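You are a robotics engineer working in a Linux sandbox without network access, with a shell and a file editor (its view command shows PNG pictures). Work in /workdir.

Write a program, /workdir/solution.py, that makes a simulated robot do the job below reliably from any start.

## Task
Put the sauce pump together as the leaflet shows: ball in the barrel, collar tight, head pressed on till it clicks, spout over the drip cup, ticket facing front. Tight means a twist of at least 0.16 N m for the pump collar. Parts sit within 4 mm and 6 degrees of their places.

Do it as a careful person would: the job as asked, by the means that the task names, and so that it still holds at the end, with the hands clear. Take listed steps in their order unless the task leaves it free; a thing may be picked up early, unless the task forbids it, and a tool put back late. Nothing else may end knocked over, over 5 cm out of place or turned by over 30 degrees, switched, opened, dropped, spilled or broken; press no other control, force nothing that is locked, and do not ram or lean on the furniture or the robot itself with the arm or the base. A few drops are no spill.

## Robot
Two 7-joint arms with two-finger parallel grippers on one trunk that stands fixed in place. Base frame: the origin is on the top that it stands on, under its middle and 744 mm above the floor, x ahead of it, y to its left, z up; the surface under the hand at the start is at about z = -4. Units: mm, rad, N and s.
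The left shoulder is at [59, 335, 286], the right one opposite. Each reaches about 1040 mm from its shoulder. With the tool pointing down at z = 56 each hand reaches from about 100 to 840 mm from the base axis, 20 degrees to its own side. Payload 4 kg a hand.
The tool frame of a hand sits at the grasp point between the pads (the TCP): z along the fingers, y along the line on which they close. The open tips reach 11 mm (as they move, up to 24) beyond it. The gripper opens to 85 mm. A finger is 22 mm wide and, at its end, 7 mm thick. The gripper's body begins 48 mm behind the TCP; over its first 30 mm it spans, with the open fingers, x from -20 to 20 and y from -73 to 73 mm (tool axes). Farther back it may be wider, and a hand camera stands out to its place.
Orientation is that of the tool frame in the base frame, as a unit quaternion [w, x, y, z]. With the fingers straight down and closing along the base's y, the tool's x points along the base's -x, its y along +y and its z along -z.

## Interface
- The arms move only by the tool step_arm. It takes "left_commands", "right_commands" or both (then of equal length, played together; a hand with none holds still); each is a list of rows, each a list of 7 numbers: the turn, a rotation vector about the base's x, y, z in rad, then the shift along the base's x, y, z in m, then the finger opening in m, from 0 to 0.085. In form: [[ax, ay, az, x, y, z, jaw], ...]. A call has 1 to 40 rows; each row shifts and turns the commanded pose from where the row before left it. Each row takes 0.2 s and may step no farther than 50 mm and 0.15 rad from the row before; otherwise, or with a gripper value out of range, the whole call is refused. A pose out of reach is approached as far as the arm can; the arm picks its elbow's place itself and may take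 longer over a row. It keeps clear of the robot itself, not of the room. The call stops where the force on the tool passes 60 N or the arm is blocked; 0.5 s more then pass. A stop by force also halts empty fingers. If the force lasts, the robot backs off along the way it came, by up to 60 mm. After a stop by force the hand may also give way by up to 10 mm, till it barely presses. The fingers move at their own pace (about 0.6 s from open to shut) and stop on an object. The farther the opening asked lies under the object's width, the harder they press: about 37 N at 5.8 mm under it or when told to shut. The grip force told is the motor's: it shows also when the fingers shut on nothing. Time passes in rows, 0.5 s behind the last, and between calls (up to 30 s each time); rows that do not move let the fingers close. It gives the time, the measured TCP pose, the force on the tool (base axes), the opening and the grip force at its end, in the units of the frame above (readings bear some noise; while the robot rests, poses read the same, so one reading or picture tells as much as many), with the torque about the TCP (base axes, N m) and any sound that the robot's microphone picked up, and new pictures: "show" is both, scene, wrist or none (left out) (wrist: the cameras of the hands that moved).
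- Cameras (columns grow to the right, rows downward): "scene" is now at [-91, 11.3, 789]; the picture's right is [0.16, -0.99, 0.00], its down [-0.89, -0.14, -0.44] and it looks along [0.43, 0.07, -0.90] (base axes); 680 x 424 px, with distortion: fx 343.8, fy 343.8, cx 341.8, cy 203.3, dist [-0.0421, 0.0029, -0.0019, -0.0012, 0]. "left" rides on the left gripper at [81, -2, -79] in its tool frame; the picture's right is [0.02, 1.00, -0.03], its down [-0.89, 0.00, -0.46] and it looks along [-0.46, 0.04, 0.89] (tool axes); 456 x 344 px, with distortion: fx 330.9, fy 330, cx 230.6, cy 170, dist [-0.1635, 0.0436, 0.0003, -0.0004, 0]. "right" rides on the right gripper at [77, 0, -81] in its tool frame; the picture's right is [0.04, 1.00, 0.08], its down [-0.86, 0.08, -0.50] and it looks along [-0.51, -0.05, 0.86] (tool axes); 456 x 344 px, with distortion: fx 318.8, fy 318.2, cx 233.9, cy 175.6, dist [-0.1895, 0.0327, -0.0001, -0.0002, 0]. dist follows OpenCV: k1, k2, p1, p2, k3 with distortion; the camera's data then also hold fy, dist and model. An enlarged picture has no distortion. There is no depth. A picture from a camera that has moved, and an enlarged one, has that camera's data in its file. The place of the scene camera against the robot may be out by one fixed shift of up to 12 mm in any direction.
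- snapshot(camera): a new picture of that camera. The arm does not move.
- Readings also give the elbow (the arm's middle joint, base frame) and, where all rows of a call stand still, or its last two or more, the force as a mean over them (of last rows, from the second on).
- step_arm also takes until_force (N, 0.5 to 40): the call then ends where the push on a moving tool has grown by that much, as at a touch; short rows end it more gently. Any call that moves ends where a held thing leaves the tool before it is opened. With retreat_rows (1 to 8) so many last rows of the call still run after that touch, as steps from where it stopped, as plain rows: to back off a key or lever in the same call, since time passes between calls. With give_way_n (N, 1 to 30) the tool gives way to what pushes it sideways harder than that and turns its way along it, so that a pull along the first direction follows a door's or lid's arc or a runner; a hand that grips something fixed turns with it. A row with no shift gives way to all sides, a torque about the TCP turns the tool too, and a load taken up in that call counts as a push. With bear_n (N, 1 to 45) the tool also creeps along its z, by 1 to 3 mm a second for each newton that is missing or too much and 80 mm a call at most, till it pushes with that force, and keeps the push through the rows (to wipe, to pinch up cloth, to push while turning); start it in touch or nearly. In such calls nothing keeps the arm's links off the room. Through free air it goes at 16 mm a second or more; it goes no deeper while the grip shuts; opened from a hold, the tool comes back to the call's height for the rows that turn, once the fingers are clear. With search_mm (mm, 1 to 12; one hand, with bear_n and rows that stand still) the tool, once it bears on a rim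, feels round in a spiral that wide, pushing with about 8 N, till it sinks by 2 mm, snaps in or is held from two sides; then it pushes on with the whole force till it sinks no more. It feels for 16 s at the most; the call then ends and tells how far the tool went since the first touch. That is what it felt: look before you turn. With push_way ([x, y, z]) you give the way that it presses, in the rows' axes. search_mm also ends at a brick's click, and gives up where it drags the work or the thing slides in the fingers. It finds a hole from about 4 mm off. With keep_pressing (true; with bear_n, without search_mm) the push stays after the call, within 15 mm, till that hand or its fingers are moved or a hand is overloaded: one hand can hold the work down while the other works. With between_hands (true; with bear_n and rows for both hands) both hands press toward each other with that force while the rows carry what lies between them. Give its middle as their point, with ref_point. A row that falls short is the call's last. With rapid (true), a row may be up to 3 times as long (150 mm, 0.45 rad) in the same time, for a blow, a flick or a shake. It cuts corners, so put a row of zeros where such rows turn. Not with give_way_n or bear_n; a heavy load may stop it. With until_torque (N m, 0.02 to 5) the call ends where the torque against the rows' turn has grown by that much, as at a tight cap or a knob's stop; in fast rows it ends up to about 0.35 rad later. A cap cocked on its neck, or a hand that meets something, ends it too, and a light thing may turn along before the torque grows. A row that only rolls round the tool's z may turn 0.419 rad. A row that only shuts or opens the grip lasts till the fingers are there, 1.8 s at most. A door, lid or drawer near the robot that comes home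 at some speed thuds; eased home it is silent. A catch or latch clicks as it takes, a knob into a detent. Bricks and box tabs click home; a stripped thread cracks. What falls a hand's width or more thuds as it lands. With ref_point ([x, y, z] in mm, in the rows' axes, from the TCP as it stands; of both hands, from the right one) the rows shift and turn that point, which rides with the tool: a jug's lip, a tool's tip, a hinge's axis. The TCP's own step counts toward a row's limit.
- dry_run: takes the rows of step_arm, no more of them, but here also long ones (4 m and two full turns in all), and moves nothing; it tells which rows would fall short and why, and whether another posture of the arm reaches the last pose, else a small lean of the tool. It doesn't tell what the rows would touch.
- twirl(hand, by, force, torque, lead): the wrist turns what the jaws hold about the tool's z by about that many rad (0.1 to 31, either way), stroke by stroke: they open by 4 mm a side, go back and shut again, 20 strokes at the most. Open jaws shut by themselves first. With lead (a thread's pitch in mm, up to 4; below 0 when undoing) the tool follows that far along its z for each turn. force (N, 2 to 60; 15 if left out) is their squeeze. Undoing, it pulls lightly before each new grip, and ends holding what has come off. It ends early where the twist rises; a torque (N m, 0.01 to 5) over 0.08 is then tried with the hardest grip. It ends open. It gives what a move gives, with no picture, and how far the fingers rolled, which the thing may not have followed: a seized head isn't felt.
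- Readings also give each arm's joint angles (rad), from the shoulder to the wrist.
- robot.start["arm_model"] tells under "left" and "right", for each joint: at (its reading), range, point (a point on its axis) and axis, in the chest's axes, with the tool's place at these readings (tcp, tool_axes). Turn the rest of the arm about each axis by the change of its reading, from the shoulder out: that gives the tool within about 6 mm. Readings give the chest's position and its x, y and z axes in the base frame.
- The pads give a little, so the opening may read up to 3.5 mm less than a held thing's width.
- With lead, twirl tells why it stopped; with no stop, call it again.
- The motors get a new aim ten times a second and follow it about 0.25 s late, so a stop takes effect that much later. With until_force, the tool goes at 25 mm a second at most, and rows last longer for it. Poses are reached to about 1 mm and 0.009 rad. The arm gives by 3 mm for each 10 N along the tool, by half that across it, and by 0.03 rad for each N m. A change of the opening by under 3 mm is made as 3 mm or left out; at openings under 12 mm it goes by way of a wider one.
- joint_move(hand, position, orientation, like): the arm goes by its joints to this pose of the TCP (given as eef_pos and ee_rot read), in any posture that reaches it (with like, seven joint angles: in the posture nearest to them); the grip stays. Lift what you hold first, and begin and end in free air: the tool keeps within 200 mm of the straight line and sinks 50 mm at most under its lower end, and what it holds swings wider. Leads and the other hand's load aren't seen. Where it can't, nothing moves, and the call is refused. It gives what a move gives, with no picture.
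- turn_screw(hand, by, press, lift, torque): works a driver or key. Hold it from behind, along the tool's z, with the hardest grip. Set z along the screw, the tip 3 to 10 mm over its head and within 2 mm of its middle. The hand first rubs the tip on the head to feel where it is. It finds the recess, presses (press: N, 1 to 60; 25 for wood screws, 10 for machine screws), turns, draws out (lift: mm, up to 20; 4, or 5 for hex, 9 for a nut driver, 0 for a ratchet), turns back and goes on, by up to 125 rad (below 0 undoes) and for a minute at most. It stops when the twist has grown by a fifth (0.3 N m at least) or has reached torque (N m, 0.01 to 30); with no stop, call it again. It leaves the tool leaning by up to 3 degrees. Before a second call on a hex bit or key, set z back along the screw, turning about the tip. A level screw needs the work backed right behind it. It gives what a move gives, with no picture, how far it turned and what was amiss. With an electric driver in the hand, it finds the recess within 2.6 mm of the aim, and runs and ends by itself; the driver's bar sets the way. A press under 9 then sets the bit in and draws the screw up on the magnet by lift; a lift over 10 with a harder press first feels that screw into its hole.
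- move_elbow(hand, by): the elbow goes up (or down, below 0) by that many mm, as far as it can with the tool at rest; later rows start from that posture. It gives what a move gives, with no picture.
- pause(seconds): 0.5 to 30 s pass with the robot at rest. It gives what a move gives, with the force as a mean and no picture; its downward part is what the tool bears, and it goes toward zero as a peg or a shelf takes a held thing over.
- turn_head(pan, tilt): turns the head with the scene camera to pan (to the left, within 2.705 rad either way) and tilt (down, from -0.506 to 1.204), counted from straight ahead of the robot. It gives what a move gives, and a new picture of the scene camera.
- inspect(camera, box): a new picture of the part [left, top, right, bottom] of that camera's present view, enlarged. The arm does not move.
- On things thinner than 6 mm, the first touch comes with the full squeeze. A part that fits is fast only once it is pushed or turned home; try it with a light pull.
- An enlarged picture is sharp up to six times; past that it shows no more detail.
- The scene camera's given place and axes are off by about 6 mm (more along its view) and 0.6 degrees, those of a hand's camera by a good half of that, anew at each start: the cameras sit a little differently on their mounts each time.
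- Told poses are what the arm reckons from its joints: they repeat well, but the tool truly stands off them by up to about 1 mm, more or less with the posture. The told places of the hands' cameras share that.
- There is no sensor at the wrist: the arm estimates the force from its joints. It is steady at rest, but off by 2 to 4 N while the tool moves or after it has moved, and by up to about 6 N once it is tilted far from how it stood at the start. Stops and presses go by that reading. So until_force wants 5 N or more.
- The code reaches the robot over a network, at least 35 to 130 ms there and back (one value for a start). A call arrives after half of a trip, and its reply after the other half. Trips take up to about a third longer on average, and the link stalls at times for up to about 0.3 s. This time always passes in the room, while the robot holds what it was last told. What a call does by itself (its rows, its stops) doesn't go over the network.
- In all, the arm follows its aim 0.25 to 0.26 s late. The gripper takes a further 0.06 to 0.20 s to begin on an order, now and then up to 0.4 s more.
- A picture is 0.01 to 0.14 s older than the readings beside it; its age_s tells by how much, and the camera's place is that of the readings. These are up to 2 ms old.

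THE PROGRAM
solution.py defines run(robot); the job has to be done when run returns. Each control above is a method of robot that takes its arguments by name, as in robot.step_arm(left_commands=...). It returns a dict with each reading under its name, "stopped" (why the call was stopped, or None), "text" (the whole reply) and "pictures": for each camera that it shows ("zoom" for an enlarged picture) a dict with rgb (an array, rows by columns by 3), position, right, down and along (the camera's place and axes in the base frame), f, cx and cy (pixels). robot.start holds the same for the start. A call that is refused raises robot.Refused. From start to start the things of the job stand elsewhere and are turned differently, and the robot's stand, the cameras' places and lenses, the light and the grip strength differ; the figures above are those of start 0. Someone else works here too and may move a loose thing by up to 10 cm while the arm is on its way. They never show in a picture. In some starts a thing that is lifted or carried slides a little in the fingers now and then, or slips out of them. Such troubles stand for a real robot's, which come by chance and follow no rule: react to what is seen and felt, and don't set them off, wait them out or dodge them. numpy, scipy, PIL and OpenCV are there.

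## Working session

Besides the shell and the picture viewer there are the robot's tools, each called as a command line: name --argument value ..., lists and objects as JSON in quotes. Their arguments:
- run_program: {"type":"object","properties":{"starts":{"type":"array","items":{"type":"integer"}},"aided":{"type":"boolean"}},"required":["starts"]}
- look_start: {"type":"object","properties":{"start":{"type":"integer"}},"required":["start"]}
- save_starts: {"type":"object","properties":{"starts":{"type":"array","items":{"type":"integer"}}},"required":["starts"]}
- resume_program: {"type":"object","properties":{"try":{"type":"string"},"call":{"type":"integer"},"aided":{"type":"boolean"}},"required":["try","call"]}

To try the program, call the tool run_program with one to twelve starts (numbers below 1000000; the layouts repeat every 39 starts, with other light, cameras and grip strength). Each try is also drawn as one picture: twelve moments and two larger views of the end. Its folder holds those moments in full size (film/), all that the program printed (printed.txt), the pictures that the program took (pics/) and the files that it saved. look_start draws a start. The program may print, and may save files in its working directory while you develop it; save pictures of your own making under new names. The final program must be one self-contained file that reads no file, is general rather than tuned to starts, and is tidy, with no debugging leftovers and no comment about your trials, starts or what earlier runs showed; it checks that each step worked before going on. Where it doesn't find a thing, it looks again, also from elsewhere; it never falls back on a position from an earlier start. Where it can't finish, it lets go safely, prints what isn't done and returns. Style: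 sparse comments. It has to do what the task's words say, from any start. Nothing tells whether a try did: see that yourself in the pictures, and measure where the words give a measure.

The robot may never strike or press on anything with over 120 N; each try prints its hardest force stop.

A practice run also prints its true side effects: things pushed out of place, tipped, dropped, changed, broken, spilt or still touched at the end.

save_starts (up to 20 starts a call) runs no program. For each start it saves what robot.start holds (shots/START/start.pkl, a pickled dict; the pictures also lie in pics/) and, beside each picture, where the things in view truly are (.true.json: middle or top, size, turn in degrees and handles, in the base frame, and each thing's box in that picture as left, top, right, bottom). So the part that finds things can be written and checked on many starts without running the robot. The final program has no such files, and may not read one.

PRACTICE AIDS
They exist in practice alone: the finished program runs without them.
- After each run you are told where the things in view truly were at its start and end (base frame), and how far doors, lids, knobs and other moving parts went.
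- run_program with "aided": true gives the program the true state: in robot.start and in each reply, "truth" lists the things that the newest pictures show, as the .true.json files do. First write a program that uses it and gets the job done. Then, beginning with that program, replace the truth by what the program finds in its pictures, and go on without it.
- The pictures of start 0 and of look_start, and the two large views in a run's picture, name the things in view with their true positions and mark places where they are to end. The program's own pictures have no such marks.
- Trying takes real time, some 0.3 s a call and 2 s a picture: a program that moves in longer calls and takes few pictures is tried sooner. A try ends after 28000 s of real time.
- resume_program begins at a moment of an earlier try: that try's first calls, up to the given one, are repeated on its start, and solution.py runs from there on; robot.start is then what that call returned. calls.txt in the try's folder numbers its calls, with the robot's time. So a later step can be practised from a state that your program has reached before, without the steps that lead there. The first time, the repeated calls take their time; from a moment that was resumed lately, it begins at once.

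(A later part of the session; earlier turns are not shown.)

```bash
cd /workdir && ls && python3 lint.py; ls drop.json resume.txt 2>&1; diff -r src src_096 && echo same; wc -l solution.py src/*
```

```text
__pycache__
a.txt
ap.sh
b.txt
ba.py
ba0.pkl
ba2.py
build.py
col.pkl
cont.pkl
dev.py
drop.full
drop.off
drop.stress
ds.py
ed.py
ev.sh
f.sh
faces.pkl
fl.py
hk2.py
hooks.py
jd.py
leaf.pkl
lint.py
mont.py
mv.py
neg.py
o.sh
ov.py
p_find.py
p_survey.py
pc.py
pics
potlist.txt
probe2.py
probe_lib.py
pv.py
r.sh
resume.off
rm.py
runs
sh.py
shots
sm.sh
solution.py
src
src_039
src_062
src_067
src_074
src_081
src_086
src_090
src_096
st.py
start0
t1.py
t10.py
t11.py
t12.py
t13.py
t14.py
t15.py
t16.py
t16b.py
t17.py
t18.py
t19.py
t2.py
t20.py
t21.py
t22.py
t23.py
t24.py
t25.py
t26.py
t27.py
t28.py
t29.py
t3.py
t30.py
t31.py
t32.py
t33.py
t34.py
t35.py
t36.py
t37.py
t38.py
t39.py
t4.py
t40.py
t41.py
t42.py
t43.py
t44.py
t45.py
t46.py
t47.py
t48.py
t49.py
t5.py
t50.py
t51.py
t52.py
t53.py
t54.py
t55.py
t56.py
t57.py
t58.py
t6.py
t7.py
t8.py
t9.py
truth.py
tw.py
tx.sh
v
ARITY 2058 set()
ARITY 2504 ', '.join((part for part in PARTS if part not in job.done))
UNDEF top self
unused []
stored only set()
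self attrs unknown {'SURE', 'parent', 'ROOM', 'WAYS', 'place', 'LIKELY', 'CLEAR', 'part', 'ALOFT', 'catch'}
lines 2505 longest 127
ls: cannot access 'drop.json': No such file or directory
ls: cannot access 'resume.txt': No such file or directory
same
  2650 solution.py
   390 src/10_geometry.py
   136 src/20_models.py
   374 src/30_vision.py
   203 src/40_world.py
   254 src/50_robot.py
   196 src/55_motion.py
   337 src/60_sight.py
   113 src/70_plan.py
   502 src/80_task.py
  5155 total
```

```bash
cd /workdir && python3 build.py hooks.py && wc -l solution.py && cat build.py
```

```text
2650 solution.py
import glob,sys
def text(extra=()):
    return ''.join(open(f).read() for f in sorted(glob.glob('/workdir/src/[0-9]*.py')))+''.join('\n'+open(f).read() for f in extra)
if __name__=='__main__':
    open('/workdir/solution.py','w').write(text(sys.argv[1:]))
```

run_program --starts '[290,291,292,293,294,295]'

```text
start 290: the program ran to its end; ended at 646 s after 551 calls; force stops 0; side effects: none; picture: runs/097_start290/film.png
truly, at the start (base frame, mm): square sauce pot middle [325.0, 196.0, 43.0], turned 13.0 degrees; sauce pot lid middle [163.0, 176.0, 7.0], turned -9.0 degrees; pump barrel middle [415.0, -187.0, 62.0], turned 73.0 degrees; valve ball middle [355.0, -253.0, 5.0], turned -108.0 degrees; pump spring middle [347.0, 81.0, 10.0], turned -4.0 degrees; pump plunger middle [556.0, -283.0, 26.0], turned 36.0 degrees; drip cup middle [178.0, -195.0, 6.0], turned -78.0 degrees; oyster sauce ticket middle [267.0, 358.0, 20.0], turned 31.0 degrees; pump collar middle [192.0, -109.0, 8.0], turned -61.0 degrees; pump head middle [363.0, -377.0, 6.0], turned -81.0 degrees; draining board middle [383.0, -244.0, 15.0], turned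 -85.0 degrees; tasting cups carton middle [606.0, -468.0, 93.0], turned -96.0 degrees; leaflet middle [630.0, 3.0, 135.0], turned -91.0 degrees; ticket rest middle [267.0, 358.0, 1.0], turned -149.0 degrees; tasting cups carton middle [630.0, 438.0, 93.0], turned -89.0 degrees
truly, at the end (base frame, mm): square sauce pot middle [357.0, -4.0, 48.0], turned -4.0 degrees; sauce pot lid middle [357.0, -4.0, 106.0], turned -3.0 degrees; pump barrel middle [357.0, -3.0, 72.0], turned 72.0 degrees; pump spring middle [356.0, -4.0, 100.0], turned -11.0 degrees; pump plunger middle [357.0, -4.0, 150.0], turned 36.0 degrees; drip cup middle [264.0, -1.0, 11.0], turned 40.0 degrees; oyster sauce ticket middle [308.0, -101.0, 22.0], turned -92.0 degrees; pump collar middle [357.0, -4.0, 124.0], turned -131.0 degrees; pump head middle [317.0, -3.0, 187.0], turned -91.0 degrees; ticket rest middle [267.0, 358.0, 1.0], turned -149.0 degrees

start 291: the program ran to its end; ended at 754 s after 657 calls; force stops 0; side effects: none; picture: runs/097_start291/film.png
truly, at the start (base frame, mm): square sauce pot middle [335.0, 325.0, 41.0], turned -37.0 degrees; sauce pot lid middle [389.0, 497.0, 6.0], turned 19.0 degrees; pump barrel middle [414.0, -76.0, 60.0], turned 16.0 degrees; valve ball middle [306.0, -155.0, 4.0], turned -148.0 degrees; pump spring middle [104.0, 149.0, 9.0], turned 132.0 degrees; pump plunger middle [331.0, 20.0, 25.0], turned 75.0 degrees; drip cup middle [105.0, -11.0, 5.0], turned 98.0 degrees; pump collar middle [199.0, -150.0, 7.0], turned -72.0 degrees; pump head middle [375.0, -233.0, 5.0], turned -121.0 degrees; tasting cups carton middle [510.0, 622.0, 100.0], turned -69.0 degrees; leaflet middle [559.0, 94.0, 134.0],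 turned -91.0 degrees; draining board middle [360.0, -111.0, 14.0], turned -89.0 degrees; child shirts carton middle [400.0, 991.0, 99.0], turned -87.0 degrees; tasting cups carton middle [636.0, -294.0, 100.0], turned -87.0 degrees
truly, at the end (base frame, mm): square sauce pot middle [304.0, 168.0, 47.0], turned -87.0 degrees; sauce pot lid middle [305.0, 168.0, 104.0], turned -179.0 degrees; pump plunger middle [304.0, 168.0, 146.0], turned 70.0 degrees; drip cup middle [214.0, 160.0, 10.0], turned -90.0 degrees; oyster sauce ticket middle [265.0, 67.0, 21.0], turned -85.0 degrees; pump collar middle [305.0, 168.0, 121.0], turned -10.0 degrees; pump head middle [265.0, 164.0, 182.0], turned -85.0 degrees; tasting cups carton middle [510.0, 622.0, 100.0], turned -69.0 degrees; ticket rest middle [114.0, 415.0, 0.0], turned -86.0 degrees
Trouble with the ball: it slipped out of the fingers.

start 292: the program ran to its end; ended at 749 s after 567 calls; force stops 0; side effects: none; picture: runs/097_start292/film.png
truly, at the start (base frame, mm): square sauce pot middle [356.0, 499.0, 46.0], turned -153.0 degrees; sauce pot lid middle [205.0, 279.0, 11.0], turned -61.0 degrees; pump barrel middle [426.0, -112.0, 65.0], turned 159.0 degrees; valve ball middle [347.0, -133.0, 9.0], turned 66.0 degrees; pump spring middle [355.0, -18.0, 14.0], turned 153.0 degrees; pump plunger middle [401.0, -21.0, 30.0], turned -53.0 degrees; drip cup middle [243.0, -65.0, 9.0], turned -54.0 degrees; pump collar middle [144.0, -192.0, 12.0], turned 13.0 degrees; pump head middle [209.0, -293.0, 10.0], turned 111.0 degrees; leaflet middle [524.0, 216.0, 120.0], turned -91.0 degrees; draining board middle [386.0, -129.0, 18.0], turned -91.0 degrees; tasting cups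 carton middle [586.0, -330.0, 102.0], turned -89.0 degrees; tasting cups carton middle [494.0, 588.0, 102.0], turned -65.0 degrees
truly, at the end (base frame, mm): square sauce pot middle [277.0, 132.0, 52.0], turned 2.0 degrees; sauce pot lid middle [277.0, 133.0, 109.0], turned -89.0 degrees; pump barrel middle [276.0, 133.0, 75.0], turned 160.0 degrees; valve ball middle [277.0, 133.0, 77.0], turned 49.0 degrees; pump spring middle [277.0, 132.0, 102.0], turned 162.0 degrees; pump plunger middle [276.0, 133.0, 152.0], turned -52.0 degrees; drip cup middle [185.0, 124.0, 15.0], turned 116.0 degrees; oyster sauce ticket middle [238.0, 32.0, 26.0], turned -86.0 degrees; pump collar middle [277.0, 133.0, 127.0], turned 119.0 degrees; pump head middle [236.0, 130.0, 188.0], turned -85.0 degrees; tasting cups carton middle [494.0, 588.0, 102.0], turned -65.0 degrees; ticket rest middle [185.0, 445.0, 4.0], turned -89.0 degrees

start 293: the program ran to its end; ended at 247 s after 286 calls; force stops 3, the hardest at 86 N; side effects: none; picture: runs/097_start293/film.png
truly, at the start (base frame, mm): square sauce pot middle [479.0, 381.0, 48.0], turned -83.0 degrees; sauce pot lid middle [196.0, 407.0, 12.0], turned -153.0 degrees; pump barrel middle [474.0, -83.0, 67.0], turned 22.0 degrees; valve ball middle [397.0, -153.0, 10.0], turned -9.0 degrees; pump spring middle [284.0, 192.0, 21.0], turned -54.0 degrees; pump plunger middle [92.0, -175.0, 31.0], turned -83.0 degrees; drip cup middle [271.0, -113.0, 10.0], turned -75.0 degrees; oyster sauce ticket middle [323.0, 412.0, 25.0], turned 91.0 degrees; pump collar middle [140.0, -50.0, 13.0], turned 98.0 degrees; pump head middle [449.0, -232.0, 11.0], turned -110.0 degrees; ticket rest middle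 [323.0, 412.0, 5.0], turned -89.0 degrees; draining board middle [456.0, -119.0, 20.0], turned -92.0 degrees; leaflet middle [644.0, 54.0, 126.0], turned -92.0 degrees; tasting cups carton middle [637.0, 600.0, 95.0], turned -32.0 degrees
truly, at the end (base frame, mm): square sauce pot middle [477.0, 311.0, 47.0], turned 67.0 degrees; sauce pot lid middle [196.0, 407.0, 12.0], turned -153.0 degrees; pump barrel middle [474.0, -83.0, 67.0], turned 22.0 degrees; valve ball middle [397.0, -153.0, 10.0], turned -9.0 degrees; pump spring middle [284.0, 192.0, 21.0], turned -54.0 degrees; pump plunger middle [92.0, -175.0, 31.0], turned -83.0 degrees; drip cup middle [271.0, -113.0, 10.0], turned -75.0 degrees; oyster sauce ticket middle [323.0, 412.0, 25.0], turned 91.0 degrees; pump collar middle [140.0, -50.0, 13.0], turned 98.0 degrees; pump head middle [449.0, -232.0, 11.0], turned -110.0 degrees; ticket rest middle [323.0, 412.0, 5.0], turned -89.0 degrees
Trouble with the pot: it slipped out of the fingers.
Trouble with the pot: it slipped out of the fingers.
Trouble with the pot: the left hand fell short.
Trouble with the pot: the left hand met something.
Trouble with the pot: the left hand fell short.
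Trouble with the pot: the left hand met something.
Stopped: the hands keep meeting things on their way. Not done: pot, lid, barrel, ball, spring, plunger, collar, head, cup, ticket.

start 294: the program ran to its end; ended at 624 s after 524 calls; force stops 0; side effects: none; picture: runs/097_start294/film.png
truly, at the start (base frame, mm): square sauce pot middle [465.0, 469.0, 50.0], turned 156.0 degrees; sauce pot lid middle [244.0, 372.0, 14.0], turned -97.0 degrees; pump barrel middle [452.0, -38.0, 69.0], turned -67.0 degrees; valve ball middle [380.0, -38.0, 12.0], turned 155.0 degrees; pump spring middle [327.0, -178.0, 17.0], turned 169.0 degrees; pump plunger middle [208.0, 142.0, 33.0], turned -129.0 degrees; drip cup middle [244.0, -76.0, 12.0], turned 146.0 degrees; oyster sauce ticket middle [371.0, 565.0, 27.0], turned 77.0 degrees; pump collar middle [251.0, 50.0, 15.0], turned -142.0 degrees; pump head middle [240.0, -192.0, 13.0], turned -102.0 degrees; tasting cups carton middle [613.0, -294.0, 107.0], turned -97.0 degrees; draining board middle [409.0, -29.0, 22.0], turned -110.0 degrees; leaflet middle [652.0, 217.0, 132.0], turned -97.0 degrees; ticket rest middle [371.0, 565.0, 7.0], turned -103.0 degrees; tasting cups carton middle [694.0, 621.0, 107.0], turned -79.0 degrees
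truly, at the end (base frame, mm): square sauce pot middle [398.0, 213.0, 55.0], turned 82.0 degrees; sauce pot lid middle [397.0, 213.0, 114.0], turned -97.0 degrees; pump plunger middle [397.0, 214.0, 158.0], turned -121.0 degrees; drip cup middle [305.0, 223.0, 18.0], turned -41.0 degrees; oyster sauce ticket middle [340.0, 120.0, 29.0], turned -96.0 degrees; pump collar middle [397.0, 213.0, 132.0], turned 53.0 degrees; pump head middle [356.0, 219.0, 194.0], turned -96.0 degrees; ticket rest middle [371.0, 565.0, 7.0], turned -103.0 degrees

start 295: the program ran to its end; ended at 613 s after 503 calls; force stops 0; side effects: none; picture: runs/097_start295/film.png
truly, at the start (base frame, mm): square sauce pot middle [275.0, 337.0, 41.0], turned -160.0 degrees; sauce pot lid middle [466.0, 495.0, 6.0], turned 48.0 degrees; pump barrel middle [495.0, -73.0, 60.0], turned 8.0 degrees; valve ball middle [404.0, -143.0, 4.0], turned -122.0 degrees; pump spring middle [401.0, -11.0, 9.0], turned 67.0 degrees; pump plunger middle [350.0, -61.0, 25.0], turned -113.0 degrees; drip cup middle [171.0, -153.0, 4.0], turned -44.0 degrees; oyster sauce ticket middle [244.0, 455.0, 19.0], turned 137.0 degrees; pump collar middle [198.0, 43.0, 7.0], turned -87.0 degrees; pump head middle [366.0, -220.0, 5.0], turned 62.0 degrees; leaflet middle [547.0, 181.0, 118.0], turned -86.0 degrees; draining board middle [461.0, -118.0, 14.0], turned -97.0 degrees; tasting cups carton middle [604.0, -332.0, 96.0], turned -123.0 degrees; tasting cups carton middle [650.0, 566.0, 96.0], turned -91.0 degrees; ticket rest middle [244.0, 455.0, 0.0], turned -43.0 degrees
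truly, at the end (base frame, mm): square sauce pot middle [371.0, 142.0, 47.0], turned 177.0 degrees; sauce pot lid middle [371.0, 142.0, 104.0], turned -2.0 degrees; pump barrel middle [371.0, 142.0, 70.0], turned 10.0 degrees; pump spring middle [372.0, 141.0, 98.0], turned 59.0 degrees; pump plunger middle [371.0, 142.0, 147.0], turned -112.0 degrees; drip cup middle [280.0, 142.0, 10.0], turned 75.0 degrees; oyster sauce ticket middle [323.0, 45.0, 21.0], turned -91.0 degrees; pump collar middle [371.0, 142.0, 122.0], turned 107.0 degrees; pump head middle [331.0, 142.0, 183.0], turned -90.0 degrees; ticket rest middle [244.0, 455.0, 0.0], turned -43.0 degrees
```

```bash
cd /workdir; ./ev.sh 097 293 | cut -c1-220 | head -120; cat runs/097_start293/printed.txt | head -30; cat f.sh; cat ev.sh
```

```text
293: 145  SLIP|145 it slipped out of fingers.|191  SLIP|191 it slipped out of fingers.|234 left hand fell short.|246 left hand met something.|258 left hand fell short.|269 left hand met something.|281 PRINT Stopped: hand
Trouble with the pot: it slipped out of the fingers.
Trouble with the pot: it slipped out of the fingers.
Trouble with the pot: the left hand fell short.
Trouble with the pot: the left hand met something.
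Trouble with the pot: the left hand fell short.
Trouble with the pot: the left hand met something.
Stopped: the hands keep meeting things on their way. Not done: pot, lid, barrel, ball, spring, plunger, collar, head, cup, ticket.
#!/bin/bash
# f.sh RUN START from to [width]
awk -v a=$3 -v b=$4 '{n=substr($1,2)+0} n>=a&&n<=b' /workdir/runs/$1_start$2/o.txt | sed -E 's/^\[([0-9]+)[^]]*\]/\1/; s/ +/ /g; s/\[ /\[/g; s/heard: None//; s/step_arm //; s/until_force/uf/; s/PRINT Trouble with the /!/; s/stop: stopped in row [0-9]+ .[a-z]+ hand.: the force on the tool changed by as m?u?c?h?/TOUCH/' | cut -c1-${5:-150}
#!/bin/bash
for d in /workdir/runs/$1_start${2:-*}; do echo -n "${d##*start}: "; grep -E "DROP|FAIL|PRINT|left the tool" $d/o.txt | grep -v "on purpose" | sed -E 's/^\[([0-9]+)[^]]*\] /\1 /; s/DROP (\w+) \[.* ([0-9]+)\.[0-9]? *\]/DROP \1 z\2/; s/PRINT Trouble with the \w+: //; s/(FAIL \w+).*/\1/; s/ step_arm.*left the tool.*/SLIP/; s/the //g; s/there (was|is) //' | uniq -c -f1 | sed -E 's/^ *1 //; s/^ *([2-9]) /\1x /' | tr '\n' '|'; echo; done
```

View /workdir/runs/097_start293/film.png

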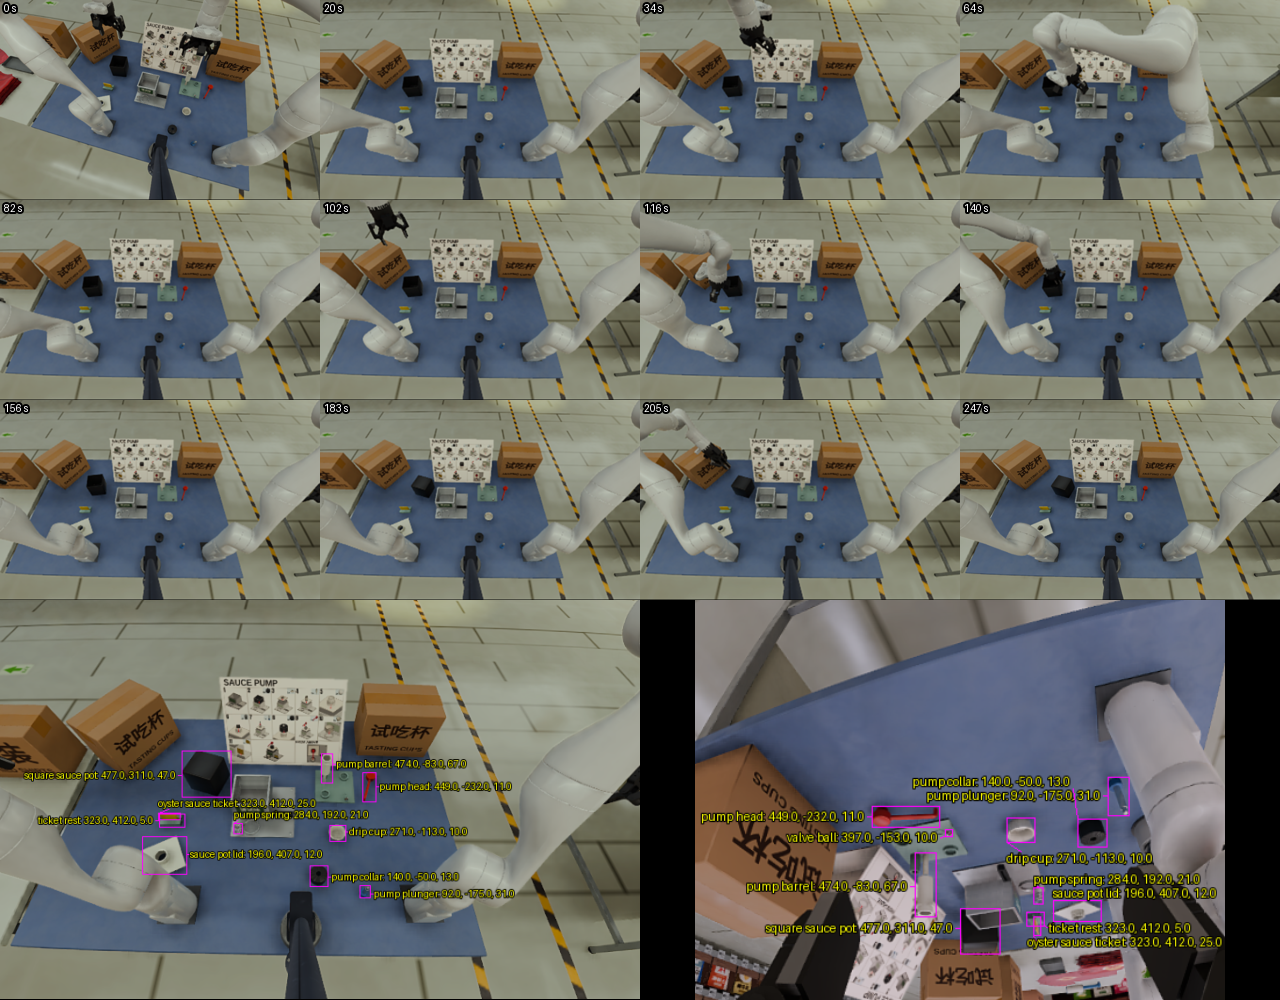

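```bash
cd /workdir && ./f.sh 097 293 132 286 170
```

```text
135 plan pot 0.0r left cost 1.2 grip 0.4 tilt 1 roll 0.1
141 m22 pot 0.86 s0.89/0.90@0.8 l0.85/0.87@0.9 r0.85/0.87@0.8 at [480.3 381.5 49.2] tilt 0.7
143 left {'uf': 8.0} pos [485.1, 333.2, 102.5] F [0.2, 0.4, 1.6] open 16.5 stop: 
145 left {} pos [484.9, 333.4, 145.0] F [0.7, -0.2, 1.0] open 0.0 stop: stopped in row 5 (left hand): the held thing left the tool; the comman 
145 !pot: it slipped out of the fingers.
149 m23 pot 0.03 s0.01/0.43@0.7 l-0.00/-0.02@0.0 r0.01/0.03@0.7 at [385.2 147.6 53.7] tilt 1.3
169 m24 pot 0.90 s0.88/0.89@1.0 l0.93/0.95@1.0 r0.91/0.92@0.8 at [492.3 358.5 48.7] tilt 0.6
169 miss pot 228.1 -5.4 8.9
179 plan pot 0.1r left cost 1.8 grip 0.4 tilt 1 roll -0.0
185 m25 pot 0.83 s0.88/0.89@0.9 l0.78/0.84@0.9 r0.91/0.92@0.8 at [492.2 358.9 49.3] tilt 0.5
187 left {'uf': 8.0} pos [484.0, 406.6, 102.8] F [1.1, 0.6, 2.1] open 16.8 stop: 
191 left {} pos [416.4, 230.6, 221.1] F [0.3, 0.6, 1.0] open 0.0 stop: stopped in row 9 (left hand): the held thing left the tool; the comman 
191 !pot: it slipped out of the fingers.
195 m26 pot 0.02 s0.00/0.07@0.7 l0.13/0.53@0.7 r-0.03/-0.05@0.7 at [399.7 158. 53.7] tilt 1.3
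215 m27 pot 0.53 s0.52/0.58@1.0 l0.60/0.76@1.0 r0.45/0.65@0.8 at [478.4 312.6 48. ] tilt 88.7
218 m28 pot 0.63 s0.68/0.76@1.0 l0.68/0.83@1.0 r0.51/0.73@0.8 at [478.6 311.7 48.2] tilt 89.2
221 m29 pot 0.05 s0.15/0.17@0.8 l0.02/0.04@1.0 r0.18/0.27@0.6 at [447.1 277.9 49.7] tilt 89.9
221 miss pot 229.6 -55.0 90.7
231 plan pot 1.0r left cost 13.5 grip 6.7 tilt 36 roll 0.9
234 !pot: the left hand fell short.
234 miss pot 229.6 -55.0 90.7
243 plan pot 0.8r left cost 12.8 grip 6.7 tilt 36 roll 0.9
246 left {} pos [559.4, 406.6, 159.4] F [-0.9, -0.1, -2.0] open 17.1 stop: stopped in row 2 (left hand): the force on the tool passed its limit a 
246 !pot: the left hand met something.
246 miss pot 229.6 -55.0 90.7
255 plan pot 0.9r left cost 12.8 grip 6.7 tilt 36 roll 0.9
258 !pot: the left hand fell short.
258 miss pot 229.6 -55.0 90.7
267 plan pot 0.8r left cost 12.8 grip 6.7 tilt 36 roll 0.9
269 left {} pos [558.8, 402.7, 170.1] F [-2.1, 0.2, -0.2] open 17.1 stop: stopped in row 23 (left hand): the force on the tool passed its limit 
269 !pot: the left hand met something.
269 miss pot 229.6 -55.0 90.7
278 plan pot 0.8r left cost 12.8 grip 6.7 tilt 36 roll 0.9
281 left {} pos [564.9, 407.2, 162.7] F [0.1, -0.1, 3.4] open 17.1 stop: stopped in row 2 (left hand): the force on the tool passed its limit a 
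281 PRINT Stopped: the hands keep meeting things on their way. Not done: pot, lid, barrel, ball, spring, plunger, collar, head, cup, ticket.
286 END maxrss 339 cpu 60
```

```bash
cd /workdir && cat src/50_robot.py src/55_motion.py
```

```text
# ---------------------------------------------------------------- the robot

class Trouble(Exception):
    """A step did not go as planned."""


class Missing(Trouble):
    """A thing was not found although the cameras looked everywhere."""


class Unsafe(Exception):
    """The hands keep meeting things where the way seems clear."""


class Arm:
    def __init__(self, rig, side):
        self.rig, self.side, self.sign = rig, side, 1 if side == "left" else -1
        self.lens = Lens(side, rig.readings["pictures"][side])
        self.mount = inverse(self.at) @ told_pose(self.lens.data)
        self.shoulder = np.array([60.0, 330.0 * self.sign, 286.0])
        self.sweep = Body(side + " upper arm", ARM_SWEEP, on(*self.shoulder[:2]))
        self.aim, self.samples, self.jaw, self.load = self.at, 1, 85.0, None

    def reading(self, name):
        return np.array(self.rig.readings[f"{self.side}_{name}"])

    @property
    def at(self):
        rotation = Rotation.from_quat(np.roll(self.reading("ee_rot"), -1))
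        return pose(self.reading("eef_pos"), rotation.as_matrix())

    @property
    def opening(self):
        return float(self.reading("opening"))

    @property
    def is_gripping(self):
        return self.opening > self.jaw + 1.2

    @property
    def is_flipped(self):
        """Whether the wrist has passed through its straight posture to the far side."""
        joints = self.reading("joint angles")
        return abs(joints[4]) > PI / 2 and joints[5] < 0

    @property
    def hand(self):
        return hand_model(self.side + " hand", self.opening).moved(self.at)

    @property
    def held(self):
        return self.load.moved(self.at @ self.load.at)

    def bodies(self):
        wrist, elbow = self.shoulder + self.wrist(self.at), self.reading("elbow")
        links = Body(self.side + " arm", [rod(self.shoulder, elbow, 54), rod(elbow, wrist, 48)])
        return [self.hand, links] + ([self.held] if self.load else [])

    def wrist(self, T):
        return T[:3, 3] - WRIST_TO_TCP * T[:3, 2] - self.shoulder

    def posture(self, T):
        """The wrist's azimuth, radius and height, the hand's roll from outward, and its tilt."""
        wrist, tilt = self.wrist(T), swing(-EZ, T[:3, 2])
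        roll = wrap(heading(turn(-tilt) @ T[:3, 0]) - heading(wrist))
        return np.array([heading(wrist), norm(wrist[:2]), wrist[2], roll, *tilt[:2]])

    def pose_of(self, posture):
        azimuth, radius, height, roll, *tilt = posture
        R = turn([*tilt, 0]) @ turn(EZ * (azimuth + roll)) @ DOWN
        return pose(self.shoulder + radius * level(azimuth) + height * EZ + WRIST_TO_TCP * R[:, 2], R)

    def present_posture(self):
        posture, roll = self.posture(self.aim), -self.sign * self.reading("joint angles")[6]
        if not self.is_flipped:
            posture[3] = roll + wrap(posture[3] - roll)
        return posture

    def within_reach(self, T):
        """The nearest pose at the same height that the wrist can take."""
        wrist = self.wrist(T)
        limits = np.sqrt(np.maximum(np.square(REACH) - wrist[2] ** 2, 200 ** 2))
        outward = level(heading(wrist))
        T = shifted(T, outward * (np.clip(norm(wrist[:2]), *limits) - norm(wrist[:2])))
        return pose(T[:3, 3], turn(np.cross(outward, EZ) * max(self.bend(T) - BEND, 0)) @ T[:3, :3])

    def bend(self, T):
        """The angle between forearm and tool, with the elbow up."""
        wrist = self.wrist(T)
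        span = np.clip(norm(wrist), *REACH)
        pitch = np.arcsin(unit(wrist)[2]) - np.arccos((FOREARM ** 2 + span ** 2 - UPPER_ARM ** 2) / (2 * FOREARM * span))
        return norm(swing(np.cos(pitch) * level(heading(wrist)) + np.sin(pitch) * EZ, T[:3, 2]))

    def reaches(self, T):
        wrist = self.wrist(T)
        return REACH[0] < norm(wrist) < REACH[1] and norm(wrist[:2]) > 200 and 0.15 < self.bend(T) < BEND

    def gaze(self, target, distance, roll, slant):
        """The tool pose that aims the camera at a point, rolled from outward and slanted from straight down."""
        R = turn(EZ * (heading(target - self.shoulder) + roll)) @ turn(EY * slant) @ DOWN
        R = R @ turn(swing(self.mount[:3, 2], EZ))
        camera = pose(R=R) @ self.mount @ self.lens.fix
        return pose(target - camera[:3, 3] - distance * camera[:3, 2], R)

    def rows(self, poses, stride, twist=0.14):
        rows = []
        for a, b in zip([self.aim] + list(poses), poses):
            rotation, shift = rotvec_of(b[:3, :3] @ a[:3, :3].T), b[:3, 3] - a[:3, 3]
            count = int(max(norm(shift) / stride, norm(rotation) / twist)) + 1
            rows += [np.r_[rotation / count, shift / count / 1000, self.jaw / 1000].tolist()] * count
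        return rows

    def can_follow(self, poses):
        rows = self.rows(poses[::-len(poses) // 20][::-1], 1e3, 1.5)
        return "every row is in reach" in self.rig.call("dry_run", **{self.side + "_commands": rows})["text"]

    def play(self, poses, stride, rest, **options):
        rows = self.rows(poses, stride) + [[0.0] * 6 + [self.jaw / 1000]] * rest
        for k in range(0, len(rows), 40):
            reply = self.rig.call("step_arm", **{self.side + "_commands": rows[k:k + 40]}, **options)
            if reply["stopped"] or "out of reach" in reply["text"]:
                break
        return reply

    def follow(self, poses, stride=48.0, rest=0, **options):
        """Moves through the poses and keeps track of the commanded pose."""
        start, goal = self.aim, poses[-1] if len(poses) else self.aim
        reply = self.play(poses, stride, rest, **options)
        miss = self.at[:3, 3] - goal[:3, 3]
        if "row's line" in (reply["stopped"] or ""):
            way = unit(goal[:3, 3] - start[:3, 3])
            self.aim = shifted(goal, way * (miss @ way))
        elif reply["stopped"] or "bear_n" in options or not is_near(self.at, goal, 1.8, 0.02):
            self.aim, self.samples = self.at, 1
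        elif len(poses) and not options:
            self.samples = min(self.samples + 1, 8)
            self.aim = shifted(goal, miss / self.samples)
        else:
            self.aim = goal
        return reply

    def move(self, poses, stride=48.0):
        """Moves through free air."""
        if not poses:
            return
        stopped = self.follow(poses, stride, rest=1)["stopped"]
        if not stopped and not is_near(self.aim, poses[-1], 1.8, 0.02) and is_near(self.at, poses[-1], 30, 0.1):
            stopped = self.follow(poses[-1:], stride, rest=1)["stopped"]
        if stopped and "left the tool" in stopped:
            raise Trouble("it slipped out of the fingers")
        self.rig.bumps += bool(stopped)
        if stopped and self.rig.bumps > 2:
            raise Unsafe("the hands keep meeting things on their way")
        if stopped or not is_near(self.at, poses[-1], 10, 0.06):
            raise Trouble(f"the {self.side} hand {'met something' if stopped else 'fell short'}")

    def jump(self, T):
        """Tries to go to a pose by the joints, and by stages into a posture far from their ends."""
        azimuth, _, _, roll, *_ = self.posture(T)
        plain = np.array([-self.sign * azimuth, 0.3, 0, 1.3, 0, 1.6, -self.sign * roll])
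        for share in 1 / 3, 1 / 2, 1:
            with suppress(Trouble):
                self.rig.call("joint_move", hand=self.side, position=T[:3, 3].tolist(),
                              orientation=np.roll(Rotation.from_matrix(T[:3, :3]).as_quat(), 1).tolist(),
                              like=(share * plain + (1 - share) * self.reading("joint angles")).tolist())
        self.aim, self.samples = self.at, 1
        return is_near(self.at, T, 10, 0.06)

    def rise(self, height):
        self.move([shifted(self.aim, height * EZ)], stride=15)

    def draw_back(self, height):
        """Rises by a height along the tool's own axis."""
        self.move([self.within_reach(shifted(self.aim, height * self.aim[:3, 2] / self.aim[2, 2]))], stride=15)

    def set_jaw(self, jaw):
        self.jaw = float(jaw)
        self.follow([], rest=2)

    def lower(self, goal, force):
        """Goes to the goal or to a touch, and returns how far it stayed above the goal."""
        self.follow([goal], stride=5, until_force=force)
        return self.at[2, 3] - goal[2, 3]

    def feel_for_seat(self, force):
        self.follow([], rest=2, bear_n=force, search_mm=3, push_way=[0, 0, -1])

    def push(self, goal, force):
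        """Pushes down to the goal, the force or a click.

        The arm yields sideways under load, so each small step also brings it back over the goal.
        """
        limit, self.rig.clicked = self.reading("force")[2] + force, False
        for _ in range(30):
            above = (self.at - goal)[2, 3]
            if self.rig.clicked or above < 0 or self.reading("force")[2] > limit:
                break
            aim = shifted(goal, EZ * (above - 1.5)) @ inverse(self.at) @ self.aim
            stopped = self.play([aim], 15, 1)["stopped"]
            self.aim = self.at if stopped else aim
        self.follow([shifted(goal, EZ * (self.at - goal)[2, 3])], rest=1)


class Rig:
    """The robot with its latest readings, arms and cameras."""

    def __init__(self, robot):
        self.robot, self.readings = robot, dict(robot.start)
        self.bumps, self.clicked = 0, False
        self.arms = [Arm(self, "left"), Arm(self, "right")]
        self.scene = Lens("scene", robot.start["pictures"]["scene"])
        self.lenses = [self.scene] + [arm.lens for arm in self.arms]
        self.head = told_pose(self.scene.data)
        self.fixtures = [MAST] + [Body(arm.side + " base", ARM_BASE, on(*arm.shoulder[:2])) for arm in self.arms]

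    def call(self, name, **arguments):
        try:
            reply = getattr(self.robot, name)(**arguments)
        except self.robot.Refused as refusal:
            raise Trouble(f"{name} was refused: {refusal}") from refusal
        self.readings.update(reply)
        self.clicked |= any(sound in str(reply.get("heard")) for sound in ("snap", "click"))
        return reply

    def bodies(self, besides=None):
        return self.fixtures + [body for arm in self.arms if arm is not besides for body in arm.bodies()]

    def turn_head(self, pan, tilt):
        self.head = told_pose(self.call("turn_head", pan=pan, tilt=tilt)["pictures"]["scene"])

    def viewpoint(self, lens):
        told = [arm.at @ arm.mount for arm in self.arms if arm.lens is lens] or [self.head]
        return told[0] @ lens.fix

    def enlarge(self, lens, low, high):
        box = np.r_[np.maximum(low, 0), np.minimum(high, lens.size)].tolist()
        return self.call("inspect", camera=lens.name, box=box)["pictures"]["zoom"]

    def close_up(self, lens, points, border):
        """A picture of some points with a border in mm, enlarged no more than is sharp."""
        at = self.viewpoint(lens)
        pixels, border = lens.pixels(at, points), border * lens.data["f"] / norm(points.mean(0) - at[:3, 3])
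        half = lens.size * np.clip(np.max((np.ptp(pixels, axis=0) + 2 * border) / lens.size), 1 / 6, 1) / 2
        middle = np.clip((pixels.min(0) + pixels.max(0)) / 2, half, lens.size - half)
        return self.enlarge(lens, middle - half, middle + half)

    def mosaic(self, lens, low, high, columns, rows):
        """One picture of a box, put together from enlarged tiles."""
        size = (high - low) / (columns, rows)
        tiles = [self.enlarge(lens, low + size * cell - 2, low + size * cell + size + 2)
                 for cell in itertools.product(range(columns), range(rows))]
        return stitched(self.enlarge(lens, low, high), tiles)


# ---------------------------------------------------------------- travel

class Mover:
    """Takes the hands from place to place without touching anything."""

    ROOM, ALOFT = 22.0, 460.0
    WAYS = [EZ] + [unit(level(k * PI / 4) + slope * EZ) for slope in (1, 0) for k in range(8)]

    def __init__(self, rig, world):
        self.rig, self.world = rig, world
        self.busy, self.failures, self.bad_holds = None, [], []

    def gauge(self, arm, jaw):
        """A function that tells how much room a hand and its load have at a pose."""
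        points = np.vstack([body.cloud for body in self.rig.bodies(arm) + self.world.without() + [arm.sweep]])
        riders = [hand_model("hand", jaw)] + ([arm.load] if arm.load else [])

        def room(T):
            bodies = [rider.moved(T @ rider.at) for rider in riders]
            return min(min(body.clearance(points, self.ROOM), body.foot - self.world.table) for body in bodies)

        return room

    def climb(self, arm, T, jaw, top):
        """Poses from T up to a height that edge away from whatever is near."""
        room = self.gauge(arm, jaw)
        path, here = [T], room(T)
        least = min(here - 1.5, 12)
        while T[2, 3] < top and len(path) < 100:
            stride, choices = np.clip(1.4 * here, 5, 30), []
            for way in self.WAYS:
                step = arm.within_reach(shifted(T, way * stride))
                choices.append((room(step), step))
                if choices[-1][0] >= (self.ROOM if here > 4 or way is not EZ else least):
                    break
            here, T = max(choices, key=lambda choice: choice[0] + 0.3 * choice[1][2, 3])
            if here < least:
                break
            path.append(T)
        return path

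    def arc(self, arm, a, b):
        """Poses from a to b that swing round the shoulder and keep the wrist off its stop."""
        start, end, roll = arm.posture(a), arm.posture(b), arm.present_posture()[3]
        start[3] = roll + wrap(start[3] - roll)
        change = end - start
        turning = np.hypot(change[0] + change[3], norm(change[4:]))
        count = int(max(turning / 0.13, norm(b[:3, 3] - a[:3, 3]) / 38)) + 1
        poses = [arm.pose_of(start + change * k / count) for k in range(1, count + 1)]
        for T, z in zip(poses, np.linspace(a[2, 3], b[2, 3], count + 1)[1:]):
            T[2, 3] = z
        return [arm.within_reach(T) for T in poses]

    def routes(self, arm, goal, jaw, heights):
        """Ways to the goal as (up, across, down), the low and roomy ones first."""
        legs = self.climb(arm, arm.aim, arm.opening, heights[-1]), self.climb(arm, goal, jaw, heights[-1])
        room, narrow = self.gauge(arm, max(arm.opening, jaw)), []
        for height in heights:
            if all(leg[-1][2, 3] >= height for leg in legs):
                up, down = (leg[:1 + sum(T[2, 3] < height for T in leg)] for leg in legs)
                across = self.arc(arm, up[-1], down[-1])
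                width, route = min(map(room, up[-1:] + across)), (up[1:], across, down[-2::-1])
                if width >= self.ROOM:
                    yield route
                elif width >= 5:
                    narrow.append((width, route))
        yield from (route for _, route in sorted(narrow, key=first, reverse=True))

    def go(self, arm, goal, jaw):
        """Takes the first route that the arm can follow, if there is one. A new opening is set where there is room for it."""
        heights = max(arm.aim[2, 3], goal[2, 3]) + np.array([0, 15, 40, 70, 110, 150, 200, 260, 330])
        for up, across, down in itertools.islice(self.routes(arm, goal, jaw, heights), 4):
            route = up + across + down
            if arm.can_follow(route):
                if jaw != arm.jaw:
                    arm.move(up)
                    arm.set_jaw(jaw)
                    route = across + down
                arm.move(route)
                return True
        return False

    def vault(self, arm, goal, jaw):
        """Tries to reach a pose with a change of the arm's posture high over the table."""
        for up, across, down in self.routes(arm, goal, jaw, [self.ALOFT]):
            arm.move(up)
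            arm.set_jaw(jaw)
            for k in 0, len(across) // 3, 2 * len(across) // 3, len(across) - 1:
                if arm.jump(across[k]) and arm.can_follow(across[k:] + down):
                    arm.move(across[k:] + down)
                    return True
        return False

    def edge_out(self, arm):
        """Works a hand that cannot rise toward the arm's plain posture, by any step that is free. Returns whether it moved."""
        room, strides = self.gauge(arm, arm.opening), np.array([0.04, 25, 25, 0.2, 0.08, 0.08])
        for count in range(30):
            up, posture = self.climb(arm, arm.aim, arm.opening, self.ALOFT), arm.present_posture()
            if up[-1][2, 3] >= self.ALOFT and arm.can_follow(up):
                break
            changes = np.diag(strides * np.clip(np.trunc(((0, 450, 400, 0, 0, 0) - posture) / strides), -1, 1))
            poses = [arm.pose_of(posture + change) for change in changes if change.any()]
            T = next((T for T in poses if room(T) >= min(room(arm.aim), 12) and arm.can_follow([T])), None)
            if T is None:
                break
            arm.move([T])
        return count > 0

    def travel(self, arm, goal, jaw=None):
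        jaw = arm.jaw if jaw is None or arm.load else jaw
        if is_near(arm.aim, goal, 3, 0.03) and jaw == arm.jaw:
            return
        if not (self.go(arm, goal, jaw) or self.edge_out(arm) and self.go(arm, goal, jaw) or self.vault(arm, goal, jaw)):
            raise Trouble(f"there is no clear way for the {arm.side} hand")

    def park(self, arm):
        """Puts a hand aside, from where its camera watches the stand."""
        place = np.array([230.0, 600 * arm.sign, 350])
        out = heading(place - (self.world["stand"].origin if "stand" in self.world.bodies else (350, 0, 0)))
        self.travel(arm, pose(place, turn(level(out + PI / 2) * 0.5) @ turn(EZ * out) @ DOWN), 85.0)

    def park_all(self, besides=None):
        for arm in sorted(self.rig.arms, key=lambda arm: -abs(arm.aim[1, 3])):
            if arm is not besides:
                self.park(arm)

    def unwind(self, arm):
        """Turns an arm with a wound-up shoulder or a flipped wrist back to its plain posture, high over the table."""
        joints, roll = np.abs(arm.reading("joint angles")), arm.posture(arm.aim)[3]
        if arm.is_flipped or joints[0] > 2.8 or joints[2] > 1.5 and not arm.load:
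            with suppress(Trouble):
                self.travel(arm, arm.pose_of([0, 450, 250, roll, 0, -0.9] if arm.is_flipped else [0, 400, 440, roll, 0, 0]))
                arm.jump(arm.aim)

    def bring(self, arm, goal, jaw=None):
        """Travels with the other hand out of the way. A goal that can't be reached is avoided from then on."""
        self.park_all(besides=arm)
        self.busy = arm
        self.unwind(arm)
        try:
            self.travel(arm, goal, jaw)
        except Trouble:
            self.failures.append((arm, goal))
            raise

    def effort(self, arm, T):
        """How awkward a pose is for an arm."""
        roll, stretch, across = abs(arm.posture(T)[3]), norm(arm.wrist(T)), -arm.sign * heading(arm.wrist(T))
        if roll > 2.7 or T[2, 2] > -0.5 or not (arm.reaches(T) and arm.reaches(shifted(T, 50 * EZ))):
            return np.inf
        cost = 6 * ramp(roll, 1.5, 2.7) ** 2 + 3 * ramp(stretch, 640, 720) ** 2 + 3 * ramp(stretch, 330, 256) ** 2
        cost += 6 * ramp(T[2, 2], -0.7, -0.5) + 8 * ramp(across, 1.6, 1.8)
        cost += sum(10 * ramp(np.abs(T - F)[:3, :3].max(), 0.9, 0) for other, F in self.failures
                    if other is arm and norm((T - F)[:2, 3]) < 50)
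        return cost + 0.1 * roll + 0.2 * np.abs(T - arm.aim)[:3, :3].max() + 0.001 * norm((T - arm.aim)[:3, 3])

    def crowding(self, T, jaw, ignored):
        """How near a hand comes to other things at a pose or a little above, and how much they block its camera."""
        hand, bodies = hand_model("hand", jaw).moved(T), self.world.without(*ignored)
        points = np.vstack([body.cloud for body in bodies] + [body.cloud - 25 * EZ for body in bodies if body.name == "head"])
        room = hand.clearance(points[points[:, 2] > hand.foot - 0.3], 16)
        fixed = np.vstack([body.cloud + back * T[:3, 2] for body in self.rig.fixtures for back in (0, 110)])
        room = min(room, hand.clearance(fixed) - 10)
        if room < 1.5 or hand.foot < self.world.table + 0.4:
            return np.inf
        tips = hand.point(circle(8) * 10 + EZ * fingertip(jaw))
        hidden = ~in_sight(tips, hand.point((80, 0, -80)) + 30 * EZ, bodies, 15)
        return 14 * ramp(room, 16, 1.5) ** 2 + 3 * hidden.mean()

    def best_pose(self, options, jaw, ignored=(), limit=np.inf):
        """The cheapest of some (arm, tool pose) pairs, as (cost, arm, pose)."""
        best = limit, None, None
        for effort, arm, T in sorted(((self.effort(*option), *option) for option in options), key=first):
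            if effort >= best[0]:
                break
            cost = effort + self.crowding(T, jaw, ignored)
            if cost < best[0]:
                best = cost, arm, T
        return best

    def visit(self, options, jaw, ignored=(), lift=0.0):
        """Brings a hand over the best of some (arm, tool pose) pairs, and returns that pair."""
        for _ in range(4):
            _, arm, T = self.best_pose(options, jaw, ignored)
            if arm is None:
                break
            try:
                self.bring(arm, shifted(T, lift * EZ), jaw)
                return arm, T
            except Trouble:
                if arm.load and not arm.is_gripping:
                    raise
                options = [option for option in options if option[1] is not T]
        raise Trouble("neither hand can get there")
```

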